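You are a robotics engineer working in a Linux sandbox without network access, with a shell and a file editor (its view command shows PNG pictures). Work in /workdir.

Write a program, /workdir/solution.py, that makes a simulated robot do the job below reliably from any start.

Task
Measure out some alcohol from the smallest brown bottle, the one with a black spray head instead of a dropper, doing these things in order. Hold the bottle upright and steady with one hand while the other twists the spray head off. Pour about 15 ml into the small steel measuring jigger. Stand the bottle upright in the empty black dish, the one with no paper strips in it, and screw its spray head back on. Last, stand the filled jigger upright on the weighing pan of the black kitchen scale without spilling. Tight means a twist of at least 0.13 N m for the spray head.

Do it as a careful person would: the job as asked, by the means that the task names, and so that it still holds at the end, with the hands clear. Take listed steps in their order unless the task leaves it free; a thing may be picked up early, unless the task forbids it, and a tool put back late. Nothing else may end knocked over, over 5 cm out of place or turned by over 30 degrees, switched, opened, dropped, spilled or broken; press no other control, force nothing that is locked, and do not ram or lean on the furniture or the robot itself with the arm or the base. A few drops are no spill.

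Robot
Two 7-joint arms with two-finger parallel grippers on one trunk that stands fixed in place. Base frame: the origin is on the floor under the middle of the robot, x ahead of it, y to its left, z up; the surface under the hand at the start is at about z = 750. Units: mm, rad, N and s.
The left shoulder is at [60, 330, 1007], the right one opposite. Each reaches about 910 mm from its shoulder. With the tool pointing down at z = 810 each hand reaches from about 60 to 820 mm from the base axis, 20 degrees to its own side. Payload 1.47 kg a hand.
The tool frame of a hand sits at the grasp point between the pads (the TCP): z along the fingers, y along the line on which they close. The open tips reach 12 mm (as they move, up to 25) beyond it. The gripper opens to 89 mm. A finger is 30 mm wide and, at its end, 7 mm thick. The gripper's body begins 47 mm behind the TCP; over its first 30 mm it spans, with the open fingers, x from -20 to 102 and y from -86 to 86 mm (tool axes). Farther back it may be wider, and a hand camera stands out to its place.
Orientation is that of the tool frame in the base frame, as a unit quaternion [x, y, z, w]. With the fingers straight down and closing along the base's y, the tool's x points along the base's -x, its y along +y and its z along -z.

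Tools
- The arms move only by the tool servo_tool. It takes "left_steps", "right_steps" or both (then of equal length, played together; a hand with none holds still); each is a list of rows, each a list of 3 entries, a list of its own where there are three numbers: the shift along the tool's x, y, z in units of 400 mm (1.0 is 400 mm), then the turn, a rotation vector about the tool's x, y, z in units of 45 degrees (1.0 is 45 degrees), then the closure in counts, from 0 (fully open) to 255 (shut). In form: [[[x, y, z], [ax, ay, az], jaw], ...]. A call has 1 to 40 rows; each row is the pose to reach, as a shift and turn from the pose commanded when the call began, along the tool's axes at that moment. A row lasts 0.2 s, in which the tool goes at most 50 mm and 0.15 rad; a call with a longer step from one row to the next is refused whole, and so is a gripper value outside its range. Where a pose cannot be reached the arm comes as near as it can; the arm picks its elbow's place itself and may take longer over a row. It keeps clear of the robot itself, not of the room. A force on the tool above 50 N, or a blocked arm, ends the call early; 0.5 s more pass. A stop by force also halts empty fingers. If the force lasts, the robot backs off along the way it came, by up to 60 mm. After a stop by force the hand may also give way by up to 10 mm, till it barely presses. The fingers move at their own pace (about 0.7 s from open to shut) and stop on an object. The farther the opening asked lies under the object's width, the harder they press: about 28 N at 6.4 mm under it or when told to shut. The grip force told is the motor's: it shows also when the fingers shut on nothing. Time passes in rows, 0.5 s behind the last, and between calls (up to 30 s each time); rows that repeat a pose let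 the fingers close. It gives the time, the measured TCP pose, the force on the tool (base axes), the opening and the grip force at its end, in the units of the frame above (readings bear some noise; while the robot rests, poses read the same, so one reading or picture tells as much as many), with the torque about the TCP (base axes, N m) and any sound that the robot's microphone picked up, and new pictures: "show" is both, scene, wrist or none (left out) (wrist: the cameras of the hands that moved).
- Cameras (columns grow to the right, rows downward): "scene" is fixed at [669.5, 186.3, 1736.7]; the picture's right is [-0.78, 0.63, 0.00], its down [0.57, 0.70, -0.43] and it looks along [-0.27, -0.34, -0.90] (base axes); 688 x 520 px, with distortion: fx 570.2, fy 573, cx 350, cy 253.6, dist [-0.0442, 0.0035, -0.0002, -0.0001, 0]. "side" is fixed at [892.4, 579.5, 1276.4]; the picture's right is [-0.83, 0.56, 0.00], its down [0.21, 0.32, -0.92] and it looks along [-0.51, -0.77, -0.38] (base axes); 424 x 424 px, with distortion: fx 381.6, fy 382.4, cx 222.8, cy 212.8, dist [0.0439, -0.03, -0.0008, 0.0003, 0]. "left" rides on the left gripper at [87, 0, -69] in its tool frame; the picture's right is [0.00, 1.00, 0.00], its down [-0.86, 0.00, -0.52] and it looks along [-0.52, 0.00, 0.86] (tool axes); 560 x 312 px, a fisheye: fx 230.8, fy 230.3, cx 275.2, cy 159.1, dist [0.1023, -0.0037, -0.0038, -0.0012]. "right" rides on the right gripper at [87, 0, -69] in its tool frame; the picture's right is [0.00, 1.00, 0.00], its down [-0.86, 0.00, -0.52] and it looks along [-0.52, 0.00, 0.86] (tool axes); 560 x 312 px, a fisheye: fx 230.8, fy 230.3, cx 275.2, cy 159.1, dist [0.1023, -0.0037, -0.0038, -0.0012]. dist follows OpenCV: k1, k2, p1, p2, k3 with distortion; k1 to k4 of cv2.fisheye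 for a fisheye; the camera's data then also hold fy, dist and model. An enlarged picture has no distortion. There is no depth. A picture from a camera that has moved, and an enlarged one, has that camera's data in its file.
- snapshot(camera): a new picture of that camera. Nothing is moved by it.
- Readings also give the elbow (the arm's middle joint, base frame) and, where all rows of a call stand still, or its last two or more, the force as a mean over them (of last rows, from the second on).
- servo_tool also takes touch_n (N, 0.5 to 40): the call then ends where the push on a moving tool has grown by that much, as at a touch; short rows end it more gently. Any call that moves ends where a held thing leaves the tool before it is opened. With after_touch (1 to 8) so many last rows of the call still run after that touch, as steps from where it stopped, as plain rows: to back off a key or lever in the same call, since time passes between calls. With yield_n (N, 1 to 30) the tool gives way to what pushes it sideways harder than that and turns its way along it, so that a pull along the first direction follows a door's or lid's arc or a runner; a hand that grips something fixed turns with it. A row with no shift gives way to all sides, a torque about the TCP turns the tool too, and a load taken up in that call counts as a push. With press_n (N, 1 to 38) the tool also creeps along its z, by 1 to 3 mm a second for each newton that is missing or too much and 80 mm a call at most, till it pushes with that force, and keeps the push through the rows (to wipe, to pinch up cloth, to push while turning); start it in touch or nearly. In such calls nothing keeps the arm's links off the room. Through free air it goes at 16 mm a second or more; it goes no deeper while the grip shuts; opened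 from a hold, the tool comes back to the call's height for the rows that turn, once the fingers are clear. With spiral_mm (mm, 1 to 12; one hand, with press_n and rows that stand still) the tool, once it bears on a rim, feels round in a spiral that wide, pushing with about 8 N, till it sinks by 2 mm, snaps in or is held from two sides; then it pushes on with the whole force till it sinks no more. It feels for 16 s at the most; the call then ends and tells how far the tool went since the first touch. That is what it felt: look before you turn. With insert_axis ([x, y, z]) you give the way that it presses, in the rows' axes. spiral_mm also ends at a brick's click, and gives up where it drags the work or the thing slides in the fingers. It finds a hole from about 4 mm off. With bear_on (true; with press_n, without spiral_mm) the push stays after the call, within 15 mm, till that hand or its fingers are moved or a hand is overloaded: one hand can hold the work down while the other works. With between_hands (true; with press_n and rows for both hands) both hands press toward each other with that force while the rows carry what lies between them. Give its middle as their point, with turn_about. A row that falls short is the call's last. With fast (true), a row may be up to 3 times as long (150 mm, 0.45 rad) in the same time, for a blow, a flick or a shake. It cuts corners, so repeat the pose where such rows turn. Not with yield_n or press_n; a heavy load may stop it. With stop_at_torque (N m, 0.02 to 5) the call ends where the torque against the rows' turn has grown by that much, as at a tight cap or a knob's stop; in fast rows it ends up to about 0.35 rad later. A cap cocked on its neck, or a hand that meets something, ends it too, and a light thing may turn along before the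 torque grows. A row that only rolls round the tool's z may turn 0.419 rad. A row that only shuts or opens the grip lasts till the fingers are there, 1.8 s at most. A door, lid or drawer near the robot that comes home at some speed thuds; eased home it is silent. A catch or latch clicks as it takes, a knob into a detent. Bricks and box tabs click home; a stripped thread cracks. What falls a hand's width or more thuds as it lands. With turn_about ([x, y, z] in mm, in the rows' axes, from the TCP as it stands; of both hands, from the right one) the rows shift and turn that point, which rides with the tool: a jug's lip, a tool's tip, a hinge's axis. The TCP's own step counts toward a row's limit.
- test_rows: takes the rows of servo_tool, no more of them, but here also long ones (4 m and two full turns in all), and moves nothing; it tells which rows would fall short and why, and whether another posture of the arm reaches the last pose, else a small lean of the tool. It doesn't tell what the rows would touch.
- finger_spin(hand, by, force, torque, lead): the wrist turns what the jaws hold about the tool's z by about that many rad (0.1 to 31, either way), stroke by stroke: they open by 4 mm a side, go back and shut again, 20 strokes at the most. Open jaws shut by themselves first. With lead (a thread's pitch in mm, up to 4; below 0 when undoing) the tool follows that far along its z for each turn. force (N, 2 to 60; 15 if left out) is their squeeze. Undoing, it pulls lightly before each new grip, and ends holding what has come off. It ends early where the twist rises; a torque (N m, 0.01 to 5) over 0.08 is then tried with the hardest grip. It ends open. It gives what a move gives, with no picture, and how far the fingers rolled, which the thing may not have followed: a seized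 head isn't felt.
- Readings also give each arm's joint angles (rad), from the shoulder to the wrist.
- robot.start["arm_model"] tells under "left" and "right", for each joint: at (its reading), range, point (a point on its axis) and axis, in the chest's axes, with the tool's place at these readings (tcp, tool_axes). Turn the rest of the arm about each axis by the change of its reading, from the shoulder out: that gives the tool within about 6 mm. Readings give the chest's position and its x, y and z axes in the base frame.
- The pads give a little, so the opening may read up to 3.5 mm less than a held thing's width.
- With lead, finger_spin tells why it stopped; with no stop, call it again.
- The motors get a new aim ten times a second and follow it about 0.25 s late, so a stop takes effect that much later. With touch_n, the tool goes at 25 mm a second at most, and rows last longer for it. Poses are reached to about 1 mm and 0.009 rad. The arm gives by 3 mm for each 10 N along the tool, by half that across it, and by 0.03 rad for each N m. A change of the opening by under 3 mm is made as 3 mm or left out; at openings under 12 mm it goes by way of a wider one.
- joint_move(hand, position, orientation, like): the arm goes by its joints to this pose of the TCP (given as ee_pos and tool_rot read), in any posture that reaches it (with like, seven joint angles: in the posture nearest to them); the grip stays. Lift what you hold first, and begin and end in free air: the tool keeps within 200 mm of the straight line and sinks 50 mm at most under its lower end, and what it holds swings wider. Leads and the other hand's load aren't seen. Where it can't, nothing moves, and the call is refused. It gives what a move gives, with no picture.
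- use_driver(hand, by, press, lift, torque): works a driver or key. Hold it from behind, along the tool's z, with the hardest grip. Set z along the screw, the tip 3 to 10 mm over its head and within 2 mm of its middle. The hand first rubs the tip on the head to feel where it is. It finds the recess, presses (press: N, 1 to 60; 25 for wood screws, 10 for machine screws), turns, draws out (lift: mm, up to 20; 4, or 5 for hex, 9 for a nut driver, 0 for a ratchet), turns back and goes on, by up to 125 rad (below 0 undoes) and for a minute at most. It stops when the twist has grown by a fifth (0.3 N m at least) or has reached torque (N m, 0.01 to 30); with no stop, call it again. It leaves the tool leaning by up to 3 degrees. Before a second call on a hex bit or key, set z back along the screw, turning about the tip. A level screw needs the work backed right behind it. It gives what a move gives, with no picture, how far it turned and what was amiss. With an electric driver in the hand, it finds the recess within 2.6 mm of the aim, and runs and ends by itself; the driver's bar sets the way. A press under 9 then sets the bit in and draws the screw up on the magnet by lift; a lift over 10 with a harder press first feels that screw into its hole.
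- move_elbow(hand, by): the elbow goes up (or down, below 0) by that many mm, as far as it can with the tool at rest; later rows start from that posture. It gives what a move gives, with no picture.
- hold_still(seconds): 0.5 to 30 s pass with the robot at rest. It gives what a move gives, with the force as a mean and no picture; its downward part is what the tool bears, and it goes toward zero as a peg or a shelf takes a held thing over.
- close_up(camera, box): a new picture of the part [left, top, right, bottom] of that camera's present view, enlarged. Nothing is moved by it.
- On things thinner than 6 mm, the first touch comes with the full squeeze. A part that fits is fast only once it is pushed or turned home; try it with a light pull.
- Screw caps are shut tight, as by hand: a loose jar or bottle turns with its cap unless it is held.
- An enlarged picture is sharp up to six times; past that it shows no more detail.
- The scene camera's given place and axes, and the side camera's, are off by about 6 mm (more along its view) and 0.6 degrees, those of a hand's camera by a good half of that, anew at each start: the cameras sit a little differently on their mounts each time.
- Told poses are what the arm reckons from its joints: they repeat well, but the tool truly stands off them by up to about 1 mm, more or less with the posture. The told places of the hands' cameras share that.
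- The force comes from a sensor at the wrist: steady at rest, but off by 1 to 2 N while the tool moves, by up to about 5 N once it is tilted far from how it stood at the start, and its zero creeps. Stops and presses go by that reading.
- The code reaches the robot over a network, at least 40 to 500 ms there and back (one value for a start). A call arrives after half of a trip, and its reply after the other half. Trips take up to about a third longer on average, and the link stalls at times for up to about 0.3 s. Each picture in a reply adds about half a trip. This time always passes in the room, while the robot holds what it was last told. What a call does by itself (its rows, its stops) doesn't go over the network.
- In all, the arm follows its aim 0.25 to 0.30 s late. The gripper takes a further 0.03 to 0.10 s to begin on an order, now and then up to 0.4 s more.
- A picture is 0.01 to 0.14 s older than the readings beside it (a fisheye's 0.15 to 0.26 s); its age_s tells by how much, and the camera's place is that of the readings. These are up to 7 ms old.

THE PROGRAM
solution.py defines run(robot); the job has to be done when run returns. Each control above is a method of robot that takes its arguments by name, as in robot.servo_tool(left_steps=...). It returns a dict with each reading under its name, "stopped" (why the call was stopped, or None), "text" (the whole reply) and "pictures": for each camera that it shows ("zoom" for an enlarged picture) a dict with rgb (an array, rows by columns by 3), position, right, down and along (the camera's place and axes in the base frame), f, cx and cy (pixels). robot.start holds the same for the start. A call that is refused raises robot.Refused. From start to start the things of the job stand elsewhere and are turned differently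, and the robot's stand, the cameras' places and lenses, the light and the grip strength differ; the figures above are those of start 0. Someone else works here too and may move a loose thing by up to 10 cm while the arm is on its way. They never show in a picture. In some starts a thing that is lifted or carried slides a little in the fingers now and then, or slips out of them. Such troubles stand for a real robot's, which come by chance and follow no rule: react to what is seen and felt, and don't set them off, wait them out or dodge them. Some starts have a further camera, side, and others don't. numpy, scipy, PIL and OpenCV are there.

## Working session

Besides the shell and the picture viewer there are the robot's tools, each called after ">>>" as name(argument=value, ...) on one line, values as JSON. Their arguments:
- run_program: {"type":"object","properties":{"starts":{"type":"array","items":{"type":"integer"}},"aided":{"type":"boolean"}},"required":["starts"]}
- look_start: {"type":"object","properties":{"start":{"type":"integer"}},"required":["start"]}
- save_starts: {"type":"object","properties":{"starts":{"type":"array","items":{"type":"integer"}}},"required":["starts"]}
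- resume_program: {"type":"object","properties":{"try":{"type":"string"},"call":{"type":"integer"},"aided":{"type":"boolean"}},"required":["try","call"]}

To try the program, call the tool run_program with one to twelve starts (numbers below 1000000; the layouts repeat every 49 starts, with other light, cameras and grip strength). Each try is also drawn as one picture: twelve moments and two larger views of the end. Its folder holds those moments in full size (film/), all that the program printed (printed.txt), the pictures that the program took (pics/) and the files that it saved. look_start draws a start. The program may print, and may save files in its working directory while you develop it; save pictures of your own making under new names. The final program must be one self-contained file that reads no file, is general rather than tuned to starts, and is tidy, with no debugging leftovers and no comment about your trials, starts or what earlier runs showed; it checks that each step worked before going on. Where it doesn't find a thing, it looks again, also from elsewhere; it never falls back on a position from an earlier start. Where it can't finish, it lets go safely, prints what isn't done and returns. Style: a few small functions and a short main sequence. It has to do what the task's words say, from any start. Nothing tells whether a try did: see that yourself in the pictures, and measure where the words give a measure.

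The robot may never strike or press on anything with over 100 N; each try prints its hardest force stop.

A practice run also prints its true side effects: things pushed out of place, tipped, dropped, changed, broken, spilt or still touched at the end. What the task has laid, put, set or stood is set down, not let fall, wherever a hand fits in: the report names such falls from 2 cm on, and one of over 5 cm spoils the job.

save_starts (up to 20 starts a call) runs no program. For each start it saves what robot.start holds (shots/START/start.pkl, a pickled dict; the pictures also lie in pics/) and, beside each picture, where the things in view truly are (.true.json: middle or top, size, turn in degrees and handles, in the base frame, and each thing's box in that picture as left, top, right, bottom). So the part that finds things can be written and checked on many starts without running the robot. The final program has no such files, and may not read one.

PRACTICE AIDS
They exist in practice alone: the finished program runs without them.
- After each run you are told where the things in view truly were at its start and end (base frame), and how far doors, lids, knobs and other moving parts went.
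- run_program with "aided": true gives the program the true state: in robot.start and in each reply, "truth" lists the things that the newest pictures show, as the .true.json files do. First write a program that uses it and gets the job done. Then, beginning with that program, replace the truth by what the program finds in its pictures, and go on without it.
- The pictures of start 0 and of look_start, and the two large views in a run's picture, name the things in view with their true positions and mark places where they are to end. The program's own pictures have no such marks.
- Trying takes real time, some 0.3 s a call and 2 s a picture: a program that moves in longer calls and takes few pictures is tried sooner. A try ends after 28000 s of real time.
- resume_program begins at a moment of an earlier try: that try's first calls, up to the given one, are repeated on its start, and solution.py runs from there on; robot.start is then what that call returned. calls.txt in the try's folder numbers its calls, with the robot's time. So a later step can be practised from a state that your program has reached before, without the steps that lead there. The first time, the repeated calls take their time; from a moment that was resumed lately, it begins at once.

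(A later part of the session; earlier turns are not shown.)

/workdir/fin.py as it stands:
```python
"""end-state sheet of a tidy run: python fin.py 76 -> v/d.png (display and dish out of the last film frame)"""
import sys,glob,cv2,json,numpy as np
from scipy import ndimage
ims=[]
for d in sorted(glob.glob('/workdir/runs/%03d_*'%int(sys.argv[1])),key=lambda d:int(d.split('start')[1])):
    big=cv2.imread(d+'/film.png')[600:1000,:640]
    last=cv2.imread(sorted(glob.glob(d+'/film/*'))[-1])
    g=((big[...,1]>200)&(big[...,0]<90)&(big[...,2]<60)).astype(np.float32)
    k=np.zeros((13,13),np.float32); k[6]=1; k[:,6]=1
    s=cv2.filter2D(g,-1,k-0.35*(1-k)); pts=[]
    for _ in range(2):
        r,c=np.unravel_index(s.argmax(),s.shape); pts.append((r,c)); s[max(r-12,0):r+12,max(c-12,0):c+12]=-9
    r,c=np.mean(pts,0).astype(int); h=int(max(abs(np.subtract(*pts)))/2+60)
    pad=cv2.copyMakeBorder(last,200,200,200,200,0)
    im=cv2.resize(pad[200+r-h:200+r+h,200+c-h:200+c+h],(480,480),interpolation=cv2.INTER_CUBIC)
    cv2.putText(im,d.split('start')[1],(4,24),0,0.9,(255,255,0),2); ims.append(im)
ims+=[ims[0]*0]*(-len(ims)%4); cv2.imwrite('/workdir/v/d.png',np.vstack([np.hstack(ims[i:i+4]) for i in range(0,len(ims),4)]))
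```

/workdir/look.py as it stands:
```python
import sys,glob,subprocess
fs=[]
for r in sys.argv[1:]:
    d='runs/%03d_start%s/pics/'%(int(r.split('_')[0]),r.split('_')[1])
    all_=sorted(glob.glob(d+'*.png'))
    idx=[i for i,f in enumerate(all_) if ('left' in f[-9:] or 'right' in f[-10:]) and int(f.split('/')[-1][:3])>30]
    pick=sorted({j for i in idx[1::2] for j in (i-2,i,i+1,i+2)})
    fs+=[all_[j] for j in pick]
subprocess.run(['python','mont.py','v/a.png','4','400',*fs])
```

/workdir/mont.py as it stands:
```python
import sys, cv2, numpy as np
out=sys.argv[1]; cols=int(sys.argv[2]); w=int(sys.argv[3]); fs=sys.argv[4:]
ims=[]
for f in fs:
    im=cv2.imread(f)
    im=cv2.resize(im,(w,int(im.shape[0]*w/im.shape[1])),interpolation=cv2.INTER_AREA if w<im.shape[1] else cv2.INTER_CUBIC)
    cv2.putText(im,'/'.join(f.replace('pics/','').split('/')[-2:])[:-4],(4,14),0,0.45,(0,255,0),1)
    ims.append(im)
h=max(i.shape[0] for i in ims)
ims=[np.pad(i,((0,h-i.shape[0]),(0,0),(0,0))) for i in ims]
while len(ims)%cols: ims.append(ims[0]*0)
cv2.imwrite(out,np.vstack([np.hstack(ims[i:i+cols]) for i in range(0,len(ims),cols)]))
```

View /workdir/v/a.png

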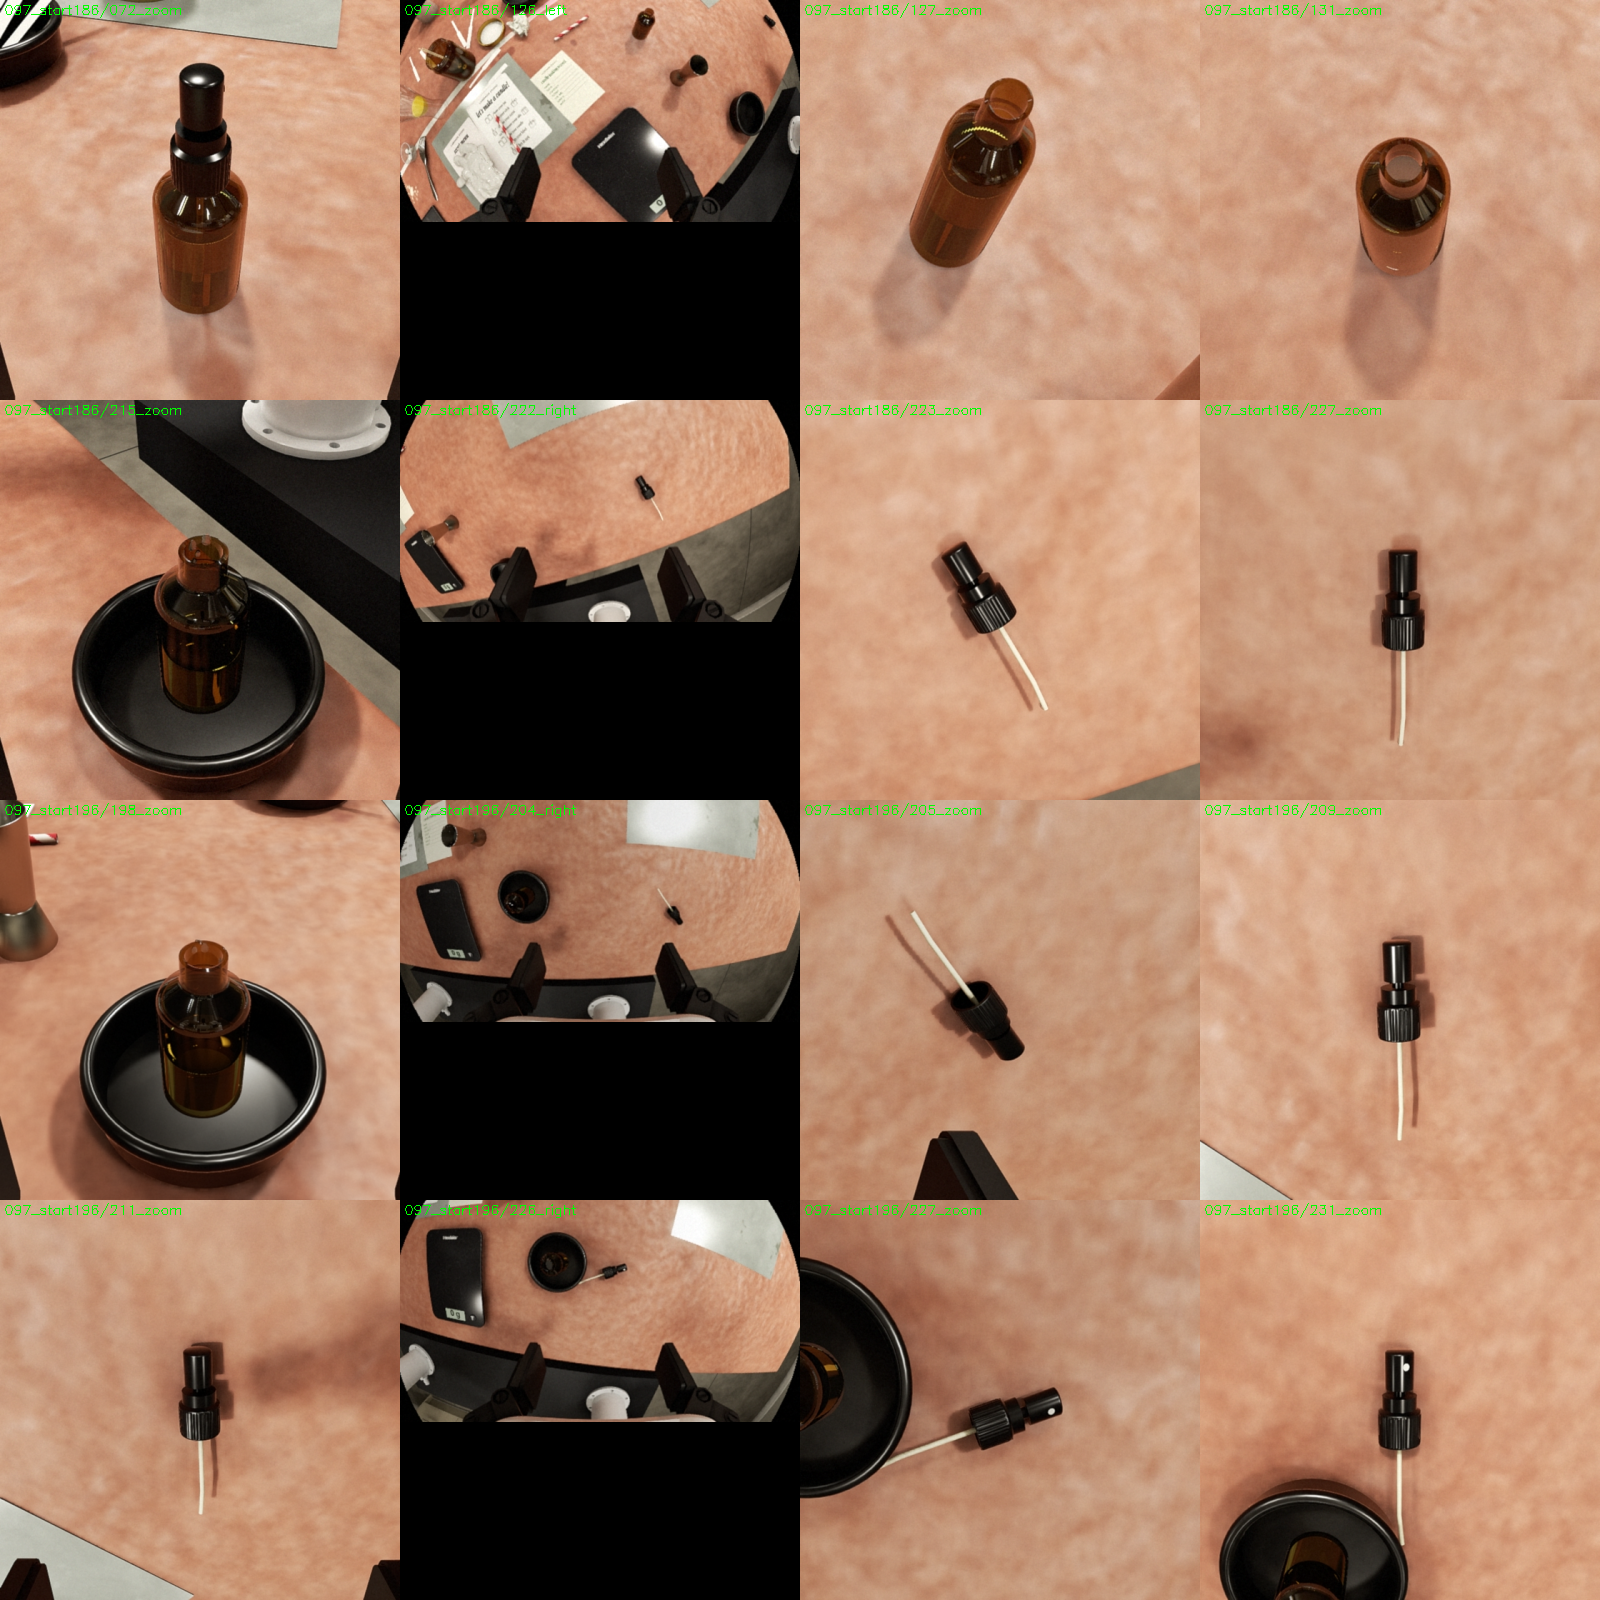

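>>> run_program(starts=[198,199,200,201,202,203,204,205,206,207,208,209], aided=false)

```text
start 198: the program ran to its end; ended at 377 s after 211 calls; force stops 0; side effects: none; picture: runs/098_start198/film.png
truly, at the start (base frame, mm): spray bottle middle [725.0, -144.0, 790.0], turned -50.0 degrees; jigger middle [723.0, 97.0, 793.0], turned -90.0 degrees; empty dish middle [260.0, -138.0, 765.0], turned -125.0 degrees; kitchen scale pan top [388.0, 130.0, 768.0], turned -90.0 degrees; kitchen scale middle [370.0, 130.0, 759.0], turned -90.0 degrees; kitchen scale tare button middle [284.0, 75.0, 769.0], slid to -0.0 (shut 0.0, open 2.0); record card middle [598.0, 114.0, 751.0], turned -88.0 degrees; spray button middle [725.0, -144.0, 854.0], slid to -0.0 (shut 0.0, open 4.0); spray head middle [725.0, -144.0, 801.0], turned -50.0 degrees; candle jar middle [689.0, -401.0, 798.0], turned -20.0 degrees; paper straw middle [611.0, 279.0, 756.0], turned 177.0 degrees
truly, at the end (base frame, mm): spray bottle middle [260.0, -138.0, 795.0], turned -165.0 degrees; jigger middle [384.0, 130.0, 811.0], turned -108.0 degrees; empty dish middle [260.0, -138.0, 765.0], turned -125.0 degrees; kitchen scale pan top [388.0, 130.0, 768.0], turned -90.0 degrees; used glove middle [591.0, 398.0, 764.0]; ink pad middle [560.0, 675.0, 758.0], turned -90.0 degrees; metal sheet middle [629.0, -488.0, 751.0], turned -93.0 degrees; scent menu middle [620.0, 397.0, 751.0], turned -88.0 degrees; candle jar middle [689.0, -401.0, 798.0], turned -20.0 degrees; rubber stamp middle [495.0, 785.0, 789.0], turned -90.0 degrees; metal sheet middle [633.0, 324.0, 750.0], turned -89.0 degrees; fork middle [712.0, 551.0, 757.0], turned 150.0 degrees
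truly, parts that move: kitchen scale tare button slides from 0 (shut) to 2 (open) mm: -0 at the start, -0 to -0 on the way, -0 at the end; spray button slides from 0 (shut) to 4 (open) mm: -0 at the start, -0 to -0 on the way, -0 at the end

start 199: the program ran to its end; ended at 406 s after 211 calls; force stops 0; side effects: none; picture: runs/098_start199/film.png
truly, at the start (base frame, mm): spray bottle middle [775.0, -94.0, 790.0], turned -50.0 degrees; jigger middle [851.0, -11.0, 793.0], turned -1.0 degrees; empty dish middle [390.0, -209.0, 765.0], turned -6.0 degrees; kitchen scale pan top [438.0, 180.0, 768.0], turned -90.0 degrees; kitchen scale tare button middle [334.0, 125.0, 769.0], slid to -0.0 (shut 0.0, open 2.0); kitchen scale middle [420.0, 180.0, 759.0], turned -90.0 degrees; record card middle [648.0, 164.0, 751.0], turned -88.0 degrees
truly, at the end (base frame, mm): spray bottle middle [387.0, -210.0, 795.0], turned -105.0 degrees; jigger middle [435.0, 177.0, 811.0], turned -38.0 degrees; empty dish middle [390.0, -209.0, 765.0], turned -6.0 degrees; kitchen scale pan top [438.0, 180.0, 768.0], turned -90.0 degrees; spray button middle [387.0, -210.0, 859.0], slid to -0.0 (shut 0.0, open 4.0); used glove middle [641.0, 448.0, 764.0]; spray head middle [387.0, -210.0, 806.0], turned -45.0 degrees; scent menu middle [670.0, 447.0, 751.0], turned -88.0 degrees; ink pad middle [610.0, 725.0, 758.0], turned -90.0 degrees; metal sheet middle [679.0, -438.0, 751.0], turned -93.0 degrees
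truly, parts that move: kitchen scale tare button slides from 0 (shut) to 2 (open) mm: -0 at the start, -0 to -0 on the way, -0 at the end; spray button slides from 0 (shut) to 4 (open) mm: -0 at the start, -0 to -0 on the way, -0 at the end

start 200: the program ran to its end; ended at 417 s after 235 calls; force stops 0; side effects: none; picture: runs/098_start200/film.png
truly, at the start (base frame, mm): spray bottle middle [725.0, -94.0, 790.0], turned -50.0 degrees; jigger middle [721.0, -33.0, 793.0], turned -88.0 degrees; empty dish middle [393.0, -8.0, 765.0], turned -30.0 degrees; kitchen scale pan top [388.0, 180.0, 768.0], turned -90.0 degrees; kitchen scale middle [370.0, 180.0, 759.0], turned -90.0 degrees; kitchen scale tare button middle [284.0, 125.0, 769.0], slid to -0.0 (shut 0.0, open 2.0); record card middle [598.0, 164.0, 751.0], turned -88.0 degrees; paper straw middle [611.0, 329.0, 756.0], turned 177.0 degrees
truly, at the end (base frame, mm): spray bottle middle [394.0, -5.0, 795.0], turned 1.0 degrees; jigger middle [386.0, 177.0, 811.0], turned -42.0 degrees; empty dish middle [393.0, -8.0, 765.0], turned -30.0 degrees; kitchen scale pan top [388.0, 180.0, 768.0], turned -90.0 degrees; used glove middle [591.0, 448.0, 764.0]; scent menu middle [620.0, 447.0, 751.0], turned -88.0 degrees; metal sheet middle [629.0, -438.0, 751.0], turned -93.0 degrees; ink pad middle [560.0, 725.0, 758.0], turned -90.0 degrees; metal sheet middle [633.0, 374.0, 750.0], turned -89.0 degrees; paper straw middle [611.0, 329.0, 756.0], turned 177.0 degrees; candle jar middle [689.0, -351.0, 798.0], turned -20.0 degrees; scent menu middle [640.0, 320.0, 751.0], turned -91.0 degrees; instruction card middle [635.0, 313.0, 752.0], turned -90.0 degrees
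truly, parts that move: kitchen scale tare button slides from 0 (shut) to 2 (open) mm: -0 at the start, -0 to -0 on the way, -0 at the end; spray button slides from 0 (shut) to 4 (open) mm: -0 at the start, -0 to -0 on the way, -0 at the end

start 201: the program ran to its end; ended at 440 s after 212 calls; force stops 0; side effects: none; picture: runs/098_start201/film.png
truly, at the start (base frame, mm): spray bottle middle [725.0, -194.0, 790.0], turned -50.0 degrees; jigger middle [707.0, 58.0, 793.0], turned -25.0 degrees; empty dish middle [315.0, -119.0, 765.0], turned 42.0 degrees; kitchen scale pan top [388.0, 80.0, 768.0], turned -90.0 degrees; kitchen scale middle [370.0, 80.0, 759.0], turned -90.0 degrees; kitchen scale tare button middle [284.0, 25.0, 769.0], slid to -0.0 (shut 0.0, open 2.0); record card middle [598.0, 64.0, 751.0], turned -88.0 degrees; paper straw middle [611.0, 229.0, 756.0], turned 177.0 degrees; instruction card middle [635.0, 213.0, 752.0], turned -90.0 degrees; scent menu middle [640.0, 220.0, 751.0], turned -91.0 degrees; used glove middle [591.0, 348.0, 764.0]; metal sheet middle [633.0, 274.0, 750.0], turned -89.0 degrees
truly, at the end (base frame, mm): spray bottle middle [317.0, -120.0, 795.0], turned -26.0 degrees; jigger middle [384.0, 77.0, 811.0], turned 45.0 degrees; empty dish middle [315.0, -119.0, 765.0], turned 42.0 degrees; kitchen scale pan top [388.0, 80.0, 768.0], turned -90.0 degrees; ink pad middle [560.0, 625.0, 758.0], turned -90.0 degrees; rubber stamp middle [495.0, 735.0, 789.0], turned -90.0 degrees; metal sheet middle [629.0, -538.0, 751.0], turned -93.0 degrees; candle jar middle [689.0, -451.0, 798.0], turned -20.0 degrees; used glove middle [591.0, 348.0, 764.0]; scent menu middle [620.0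, 347.0, 751.0], turned -88.0 degrees; dial middle [520.0, 825.0, 798.0], turned to 0.0 degrees (shut 0.0, open 355.0); fork middle [712.0, 501.0, 757.0], turned 150.0 degrees; gift card middle [610.0, 745.0, 750.0], turned -86.0 degrees
truly, parts that move: kitchen scale tare button slides from 0 (shut) to 2 (open) mm: -0 at the start, -0 to -0 on the way, -0 at the end; spray button slides from 0 (shut) to 4 (open) mm: -0 at the start, -0 to -0 on the way, -0 at the end; dial turns from 0 (shut) to 355 (open) degrees: 0 at the start, 0 to 0 on the way, 0 at the end

start 202: the program ran to its end; ended at 410 s after 211 calls; force stops 0; side effects: none; picture: runs/098_start202/film.png
truly, at the start (base frame, mm): spray bottle middle [775.0, -144.0, 790.0], turned -50.0 degrees; jigger middle [801.0, -62.0, 793.0], turned 117.0 degrees; empty dish middle [396.0, -191.0, 765.0], turned 6.0 degrees; kitchen scale pan top [438.0, 130.0, 768.0], turned -90.0 degrees; kitchen scale tare button middle [334.0, 75.0, 769.0], slid to -0.0 (shut 0.0, open 2.0); kitchen scale middle [420.0, 130.0, 759.0], turned -90.0 degrees
truly, at the end (base frame, mm): spray bottle middle [396.0, -192.0, 795.0], turned -91.0 degrees; jigger middle [434.0, 126.0, 811.0], turned 123.0 degrees; empty dish middle [396.0, -191.0, 765.0], turned 6.0 degrees; kitchen scale pan top [438.0, 130.0, 768.0], turned -90.0 degrees; ink pad middle [610.0, 675.0, 758.0], turned -90.0 degrees; used glove middle [641.0, 398.0, 764.0]; spray button middle [396.0, -192.0, 859.0], slid to -0.0 (shut 0.0, open 4.0); metal sheet middle [679.0, -488.0, 751.0], turned -93.0 degrees; spray head middle [396.0, -192.0, 806.0], turned -30.0 degrees; rubber stamp middle [545.0, 785.0,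 789.0], turned -90.0 degrees; scent menu middle [670.0, 397.0, 751.0], turned -88.0 degrees; candle jar middle [739.0, -401.0, 798.0], turned -20.0 degrees
truly, parts that move: kitchen scale tare button slides from 0 (shut) to 2 (open) mm: -0 at the start, -0 to -0 on the way, -0 at the end; spray button slides from 0 (shut) to 4 (open) mm: -0 at the start, -0 to -0 on the way, -0 at the end

start 203: the program ran to its end; ended at 659 s after 320 calls; force stops 0; side effects: none; picture: runs/098_start203/film.png
truly, at the start (base frame, mm): spray bottle middle [725.0, -94.0, 790.0], turned -50.0 degrees; jigger middle [746.0, -11.0, 793.0], turned 56.0 degrees; empty dish middle [406.0, -218.0, 765.0], turned -76.0 degrees; kitchen scale pan top [388.0, 180.0, 768.0], turned -90.0 degrees; kitchen scale tare button middle [284.0, 125.0, 769.0], slid to -0.0 (shut 0.0, open 2.0); kitchen scale middle [370.0, 180.0, 759.0], turned -90.0 degrees; record card middle [598.0, 164.0, 751.0], turned -88.0 degrees
truly, at the end (base frame, mm): spray bottle middle [407.0, -222.0, 795.0], turned -127.0 degrees; jigger middle [387.0, 173.0, 811.0], turned 58.0 degrees; empty dish middle [406.0, -218.0, 765.0], turned -76.0 degrees; kitchen scale pan top [388.0, 180.0, 768.0], turned -90.0 degrees; used glove middle [591.0, 448.0, 764.0]; spray button middle [407.0, -222.0, 859.0], slid to -0.0 (shut 0.0, open 4.0); scent menu middle [620.0, 447.0, 751.0], turned -88.0 degrees; spray head middle [407.0, -222.0, 806.0], turned 58.0 degrees; metal sheet middle [629.0, -438.0, 751.0], turned -93.0 degrees; ink pad middle [560.0, 725.0, 758.0], turned -90.0 degrees; metal sheet middle [633.0, 374.0, 750.0], turned -89.0 degrees; paper straw middle [611.0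, 329.0, 756.0], turned 177.0 degrees; candle jar middle [689.0, -351.0, 798.0], turned -20.0 degrees; scent menu middle [640.0, 320.0, 751.0], turned -91.0 degrees; instruction card middle [635.0, 313.0, 752.0], turned -90.0 degrees
truly, parts that move: kitchen scale tare button slides from 0 (shut) to 2 (open) mm: -0 at the start, -0 to -0 on the way, -0 at the end; spray button slides from 0 (shut) to 4 (open) mm: -0 at the start, -0 to -0 on the way, -0 at the end

start 204: the program ran to its end; ended at 481 s after 233 calls; force stops 0; side effects: none; picture: runs/098_start204/film.png
truly, at the start (base frame, mm): spray bottle middle [725.0, -144.0, 790.0], turned -50.0 degrees; jigger middle [780.0, -57.0, 793.0], turned 102.0 degrees; empty dish middle [331.0, -86.0, 765.0], turned -23.0 degrees; kitchen scale pan top [388.0, 130.0, 768.0], turned -90.0 degrees; kitchen scale middle [370.0, 130.0, 759.0], turned -90.0 degrees; kitchen scale tare button middle [284.0, 75.0, 769.0], slid to -0.0 (shut 0.0, open 2.0); record card middle [598.0, 114.0, 751.0], turned -88.0 degrees
truly, at the end (base frame, mm): spray bottle middle [330.0, -84.0, 795.0], turned 53.0 degrees; jigger middle [385.0, 130.0, 811.0], turned 143.0 degrees; empty dish middle [331.0, -86.0, 765.0], turned -23.0 degrees; kitchen scale pan top [388.0, 130.0, 768.0], turned -90.0 degrees; used glove middle [591.0, 398.0, 764.0]; ink pad middle [560.0, 675.0, 758.0], turned -90.0 degrees; metal sheet middle [629.0, -488.0, 751.0], turned -93.0 degrees; scent menu middle [620.0, 397.0, 751.0], turned -88.0 degrees; candle jar middle [689.0, -401.0, 798.0], turned -20.0 degrees; rubber stamp middle [495.0, 785.0, 789.0], turned -90.0 degrees; metal sheet middle [633.0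, 324.0, 750.0], turned -89.0 degrees; fork middle [712.0, 552.0, 757.0], turned 150.0 degrees
truly, parts that move: kitchen scale tare button slides from 0 (shut) to 2 (open) mm: -0 at the start, -0 to -0 on the way, -0 at the end; spray button slides from 0 (shut) to 4 (open) mm: -0 at the start, -0 to -0 on the way, -0 at the end

start 205: the program ran to its end; ended at 400 s after 213 calls; force stops 0; side effects: none; picture: runs/098_start205/film.png
truly, at the start (base frame, mm): spray bottle middle [725.0, -144.0, 790.0], turned -50.0 degrees; jigger middle [706.0, 121.0, 793.0], turned 142.0 degrees; empty dish middle [321.0, -231.0, 765.0], turned 114.0 degrees; kitchen scale pan top [388.0, 130.0, 768.0], turned -90.0 degrees; kitchen scale middle [370.0, 130.0, 759.0], turned -90.0 degrees; kitchen scale tare button middle [284.0, 75.0, 769.0], slid to -0.0 (shut 0.0, open 2.0); record card middle [598.0, 114.0, 751.0], turned -88.0 degrees
truly, at the end (base frame, mm): spray bottle middle [319.0, -232.0, 795.0], turned -74.0 degrees; jigger middle [385.0, 123.0, 811.0], turned 120.0 degrees; empty dish middle [321.0, -231.0, 765.0], turned 114.0 degrees; kitchen scale pan top [388.0, 130.0, 768.0], turned -90.0 degrees; used glove middle [591.0, 398.0, 764.0]; ink pad middle [560.0, 675.0, 758.0], turned -90.0 degrees; spray button middle [319.0, -232.0, 859.0], slid to -0.0 (shut 0.0, open 4.0); metal sheet middle [629.0, -488.0, 751.0], turned -93.0 degrees; scent menu middle [620.0, 397.0, 751.0], turned -88.0 degrees; spray head middle [319.0, -232.0, 806.0], turned -22.0 degrees; candle jar middle [689.0, -401.0, 798.0], turned -20.0 degrees; rubber stamp middle [495.0, 785.0, 789.0], turned -90.0 degrees; metal sheet middle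 [633.0, 324.0, 750.0], turned -89.0 degrees; fork middle [712.0, 552.0, 757.0], turned 150.0 degrees
truly, parts that move: kitchen scale tare button slides from 0 (shut) to 2 (open) mm: -0 at the start, -0 to -0 on the way, -0 at the end; spray button slides from 0 (shut) to 4 (open) mm: -0 at the start, -0 to -0 on the way, -0 at the end

start 206: the program ran to its end; ended at 375 s after 211 calls; force stops 0; side effects: none; picture: runs/098_start206/film.png
truly, at the start (base frame, mm): spray bottle middle [725.0, -144.0, 790.0], turned -50.0 degrees; jigger middle [723.0, 98.0, 793.0], turned -90.0 degrees; empty dish middle [448.0, -125.0, 765.0], turned -39.0 degrees; kitchen scale pan top [388.0, 130.0, 768.0], turned -90.0 degrees; kitchen scale middle [370.0, 130.0, 759.0], turned -90.0 degrees; kitchen scale tare button middle [284.0, 75.0, 769.0], slid to -0.0 (shut 0.0, open 2.0); record card middle [598.0, 114.0, 751.0], turned -88.0 degrees
truly, at the end (base frame, mm): spray bottle middle [449.0, -125.0, 795.0], turned -64.0 degrees; jigger middle [386.0, 127.0, 811.0], turned -102.0 degrees; empty dish middle [448.0, -125.0, 765.0], turned -39.0 degrees; kitchen scale pan top [388.0, 130.0, 768.0], turned -90.0 degrees; used glove middle [591.0, 398.0, 764.0]; ink pad middle [560.0, 675.0, 758.0], turned -90.0 degrees; metal sheet middle [629.0, -488.0, 751.0], turned -93.0 degrees; scent menu middle [620.0, 397.0, 751.0], turned -88.0 degrees; candle jar middle [689.0, -401.0, 798.0], turned -20.0 degrees; rubber stamp middle [495.0, 785.0, 789.0], turned -90.0 degrees; metal sheet middle [633.0, 324.0, 750.0], turned -89.0 degrees; fork middle [712.0, 552.0, 757.0], turned 150.0 degrees
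truly, parts that move: kitchen scale tare button slides from 0 (shut) to 2 (open) mm: -0 at the start, -0 to -0 on the way, -0 at the end; spray button slides from 0 (shut) to 4 (open) mm: -0 at the start, -0 to -0 on the way, -0 at the end

start 207: the program ran to its end; ended at 445 s after 235 calls; force stops 0; side effects: none; picture: runs/098_start207/film.png
truly, at the start (base frame, mm): spray bottle middle [725.0, -94.0, 790.0], turned -50.0 degrees; jigger middle [723.0, 147.0, 793.0], turned -90.0 degrees; empty dish middle [279.0, -245.0, 765.0], turned 168.0 degrees; kitchen scale pan top [388.0, 180.0, 768.0], turned -90.0 degrees; kitchen scale tare button middle [284.0, 125.0, 769.0], slid to -0.0 (shut 0.0, open 2.0); kitchen scale middle [370.0, 180.0, 759.0], turned -90.0 degrees; record card middle [598.0, 164.0, 751.0], turned -88.0 degrees; paper straw middle [611.0, 329.0, 756.0], turned 177.0 degrees
truly, at the end (base frame, mm): spray bottle middle [279.0, -244.0, 795.0], turned -115.0 degrees; jigger middle [384.0, 181.0, 811.0], turned -118.0 degrees; empty dish middle [279.0, -245.0, 765.0], turned 168.0 degrees; kitchen scale pan top [388.0, 180.0, 768.0], turned -90.0 degrees; used glove middle [591.0, 448.0, 764.0]; scent menu middle [620.0, 447.0, 751.0], turned -88.0 degrees; spray button middle [279.0, -244.0, 859.0], slid to -0.0 (shut 0.0, open 4.0); metal sheet middle [629.0, -438.0, 751.0], turned -93.0 degrees; ink pad middle [560.0, 725.0, 758.0], turned -90.0 degrees; spray head middle [279.0, -244.0, 806.0], turned -61.0 degrees; metal sheet middle [633.0, 374.0, 750.0], turned -89.0 degrees; paper straw middle [611.0, 329.0, 756.0], turned 177.0 degrees; candle jar middle [689.0, -351.0, 798.0], turned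 -20.0 degrees; scent menu middle [640.0, 320.0, 751.0], turned -91.0 degrees; instruction card middle [635.0, 313.0, 752.0], turned -90.0 degrees
truly, parts that move: kitchen scale tare button slides from 0 (shut) to 2 (open) mm: -0 at the start, -0 to -0 on the way, -0 at the end; spray button slides from 0 (shut) to 4 (open) mm: -0 at the start, -0 to -0 on the way, -0 at the end

start 208: the program ran to its end; ended at 385 s after 208 calls; force stops 0; side effects: none; picture: runs/098_start208/film.png
truly, at the start (base frame, mm): spray bottle middle [725.0, -94.0, 790.0], turned -50.0 degrees; jigger middle [723.0, 147.0, 793.0], turned -90.0 degrees; empty dish middle [274.0, -96.0, 765.0], turned 161.0 degrees; kitchen scale pan top [388.0, 180.0, 768.0], turned -90.0 degrees; kitchen scale middle [370.0, 180.0, 759.0], turned -90.0 degrees; kitchen scale tare button middle [284.0, 125.0, 769.0], slid to -0.0 (shut 0.0, open 2.0)
truly, at the end (base frame, mm): spray bottle middle [273.0, -94.0, 795.0], turned -128.0 degrees; jigger middle [387.0, 178.0, 811.0], turned -120.0 degrees; empty dish middle [274.0, -96.0, 765.0], turned 161.0 degrees; kitchen scale pan top [388.0, 180.0, 768.0], turned -90.0 degrees; used glove middle [591.0, 448.0, 764.0]; scent menu middle [620.0, 447.0, 751.0], turned -88.0 degrees; metal sheet middle [629.0, -438.0, 751.0], turned -93.0 degrees; ink pad middle [560.0, 725.0, 758.0], turned -90.0 degrees; metal sheet middle [633.0, 374.0, 750.0], turned -89.0 degrees; paper straw middle [611.0, 329.0, 756.0], turned 177.0 degrees; candle jar middle [689.0, -351.0, 798.0], turned -20.0 degrees; scent menu middle [640.0, 320.0, 751.0], turned -91.0 degrees; instruction card middle [635.0, 313.0, 752.0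], turned -90.0 degrees
truly, parts that move: kitchen scale tare button slides from 0 (shut) to 2 (open) mm: -0 at the start, -0 to -0 on the way, -0 at the end; spray button slides from 0 (shut) to 4 (open) mm: -0 at the start, -0 to -0 on the way, -0 at the end

start 209: the program ran to its end; ended at 408 s after 222 calls; force stops 0; side effects: none; picture: runs/098_start209/film.png
truly, at the start (base frame, mm): spray bottle middle [725.0, -144.0, 790.0], turned -50.0 degrees; jigger middle [720.0, 130.0, 793.0], turned -117.0 degrees; empty dish middle [318.0, -256.0, 765.0], turned -110.0 degrees; kitchen scale pan top [388.0, 130.0, 768.0], turned -90.0 degrees; kitchen scale middle [370.0, 130.0, 759.0], turned -90.0 degrees; kitchen scale tare button middle [284.0, 75.0, 769.0], slid to -0.0 (shut 0.0, open 2.0); record card middle [598.0, 114.0, 751.0], turned -88.0 degrees; paper straw middle [611.0, 279.0, 756.0], turned 177.0 degrees; instruction card middle [635.0, 263.0, 752.0], turned -90.0 degrees
truly, at the end (base frame, mm): spray bottle middle [317.0, -254.0, 795.0], turned -70.0 degrees; jigger middle [384.0, 126.0, 811.0], turned -90.0 degrees; empty dish middle [318.0, -256.0, 765.0], turned -110.0 degrees; kitchen scale pan top [388.0, 130.0, 768.0], turned -90.0 degrees; spray button middle [317.0, -254.0, 859.0], slid to -0.0 (shut 0.0, open 4.0); used glove middle [591.0, 398.0, 764.0]; ink pad middle [560.0, 675.0, 758.0], turned -90.0 degrees; spray head middle [317.0, -254.0, 806.0], turned -5.0 degrees; metal sheet middle [629.0, -488.0, 751.0], turned -93.0 degrees; scent menu middle [620.0, 397.0, 751.0], turned -88.0 degrees; candle jar middle [689.0, -401.0, 798.0], turned -20.0 degrees; rubber stamp middle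 [495.0, 785.0, 789.0], turned -90.0 degrees; metal sheet middle [633.0, 324.0, 750.0], turned -89.0 degrees; fork middle [712.0, 551.0, 757.0], turned 150.0 degrees
truly, parts that move: kitchen scale tare button slides from 0 (shut) to 2 (open) mm: -0 at the start, -0 to -0 on the way, -0 at the end; spray button slides from 0 (shut) to 4 (open) mm: -0 at the start, -0 to -0 on the way, -0 at the end
```

```bash
cd /workdir; python fin.py 98; python -c "
import cv2; im=cv2.imread('v/d.png'); cv2.imwrite('v/d.png',cv2.resize(im,None,fx=0.85,fy=0.85,interpolation=cv2.INTER_AREA))"; cat runs/098_*/printed.txt; cmp solution.py solution_097.py && echo same
for d in runs/098_*; do echo -n "$d: "; awk '$4=="snapshot" && $1>25 {printf "%s(%ss) ", $1, $2}' $d/calls.txt; echo; done
```

```text
same
runs/098_start198: 
runs/098_start199: 
runs/098_start200: 
runs/098_start201: 
runs/098_start202: 
runs/098_start203: 194(344.5s) 196(346.2s) 211(393.5s) 213(397.7s) 
runs/098_start204: 47(108.3s) 49(110.8s) 
runs/098_start205: 
runs/098_start206: 
runs/098_start207: 99(212.3s) 101(214.2s) 
runs/098_start208: 
runs/098_start209: 
```

View /workdir/v/d.png

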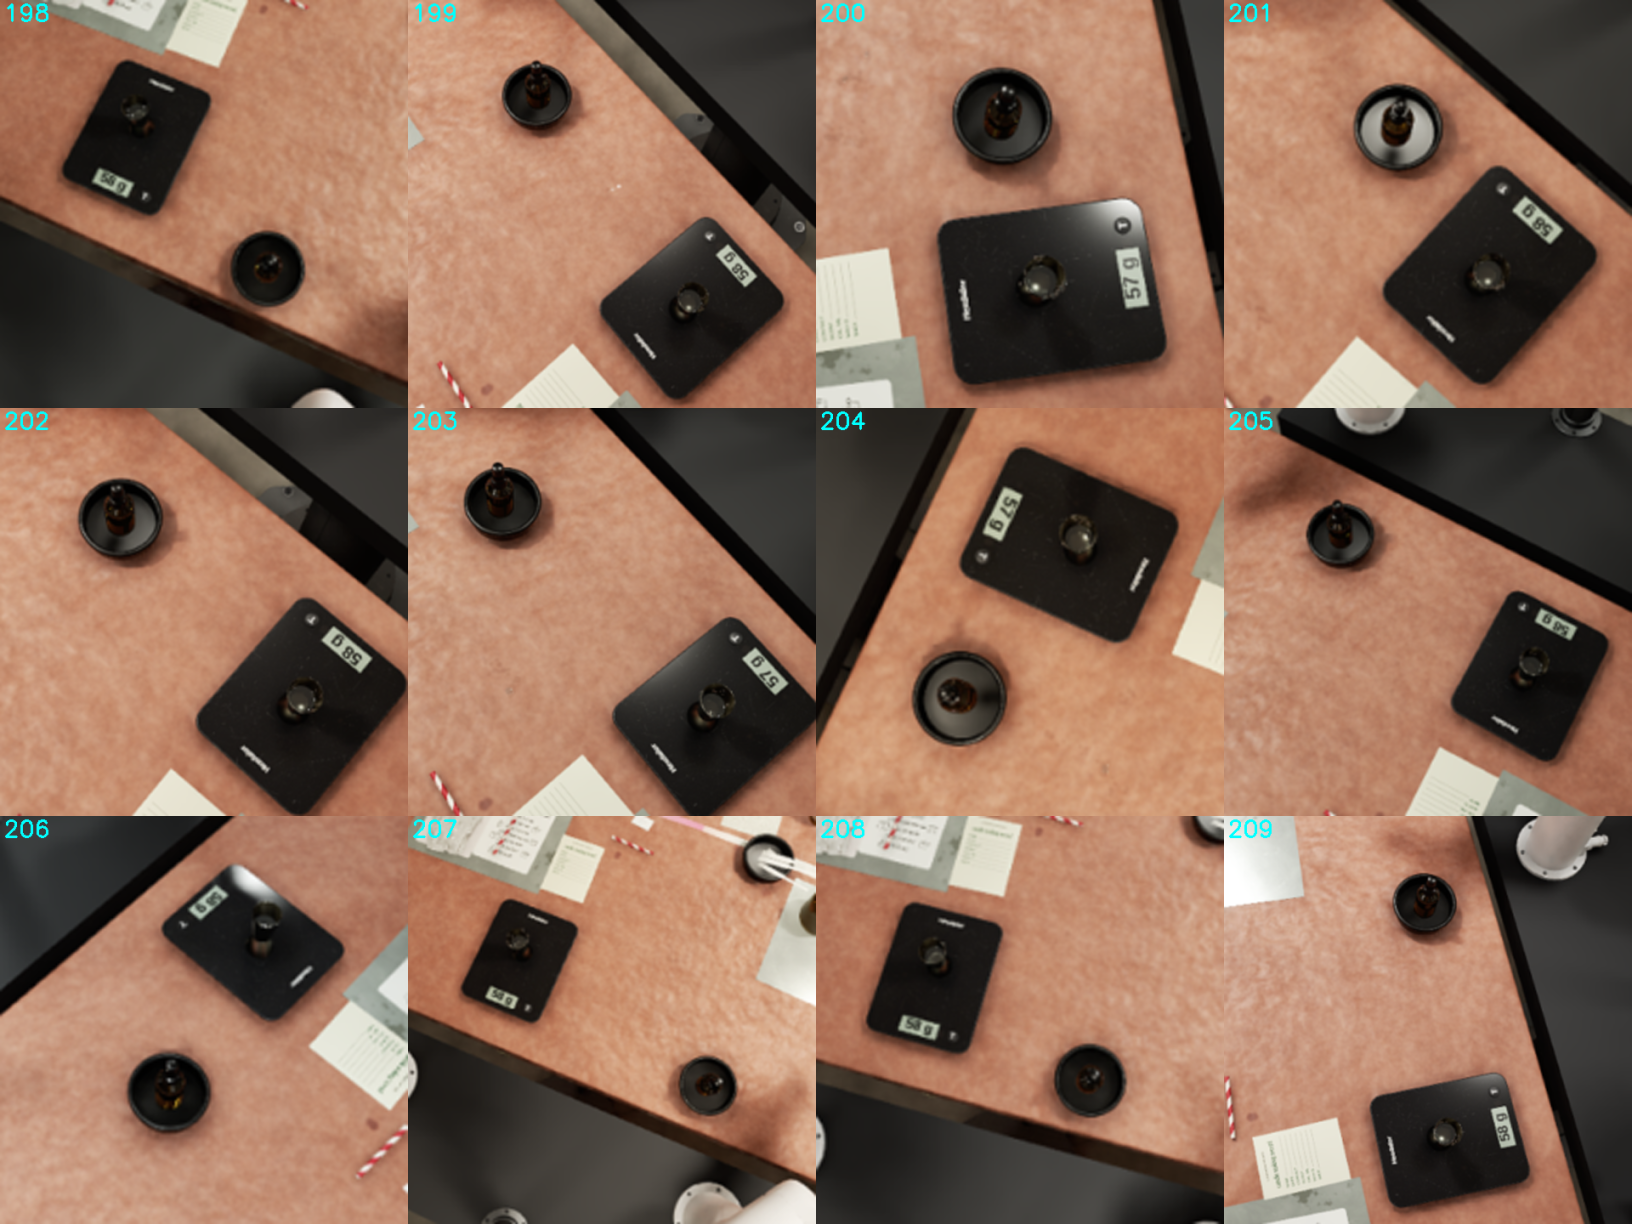

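```bash
cd /workdir; sed -i "s/'4','400'/'4','300'/" look.py; python look.py 98_203 98_204 98_207
```

```text
(no output)
```

View /workdir/v/a.png

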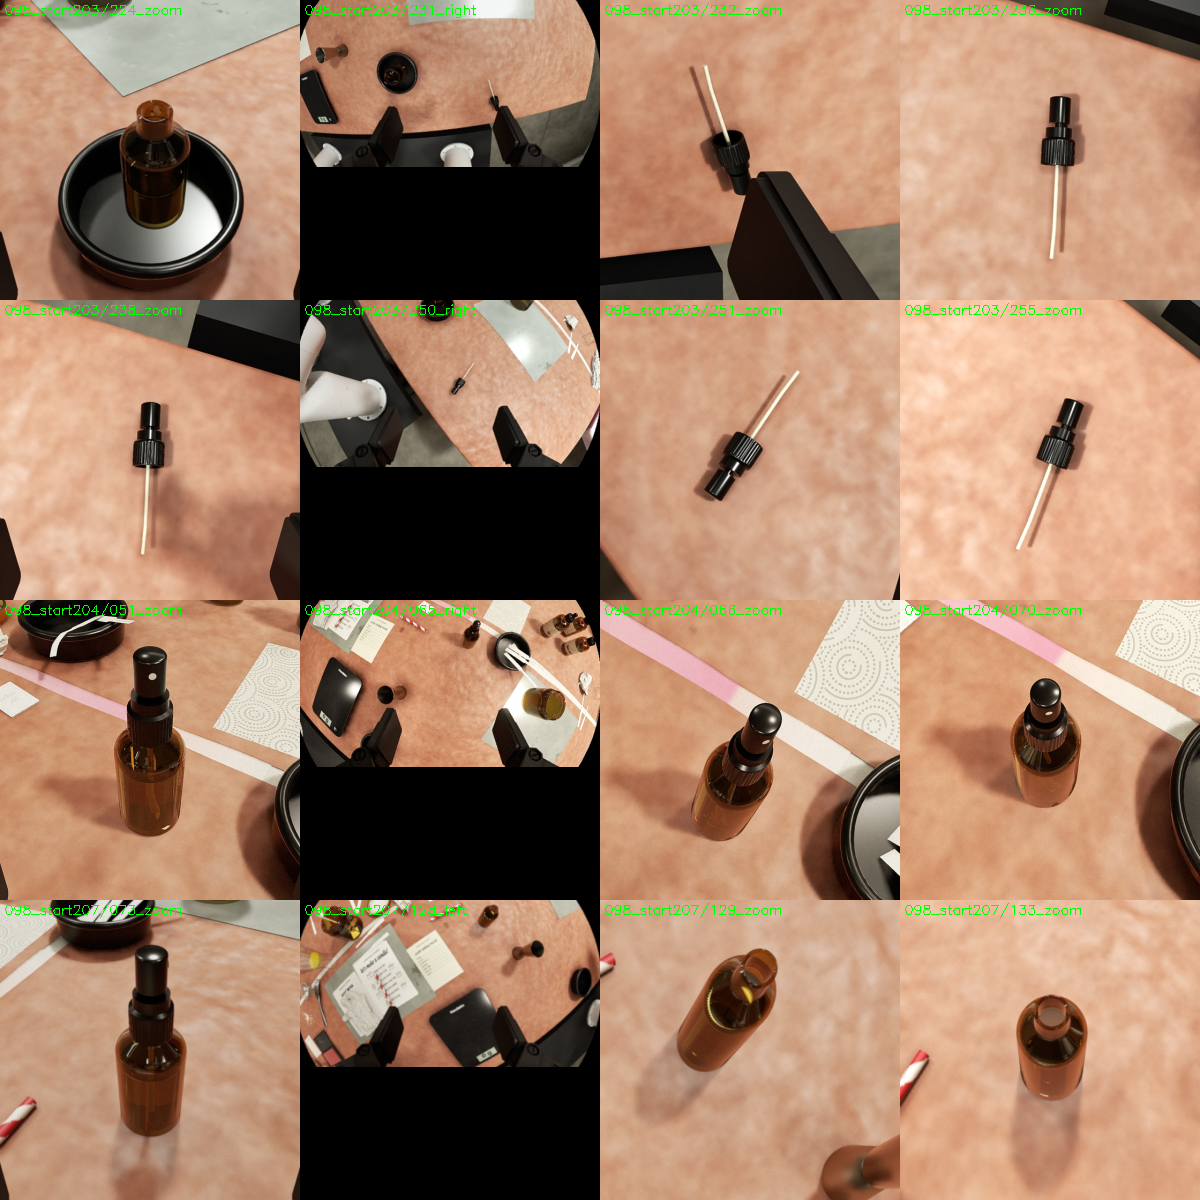

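```bash
cd /workdir && cmp solution.py solution_097.py && echo same && python3 -m py_compile solution.py && echo compiles && wc -l solution.py && grep -nE "open\(|truth|pickle|np\.load|imread|imwrite" solution.py | head
```

```text
same
compiles
1212 solution.py
```

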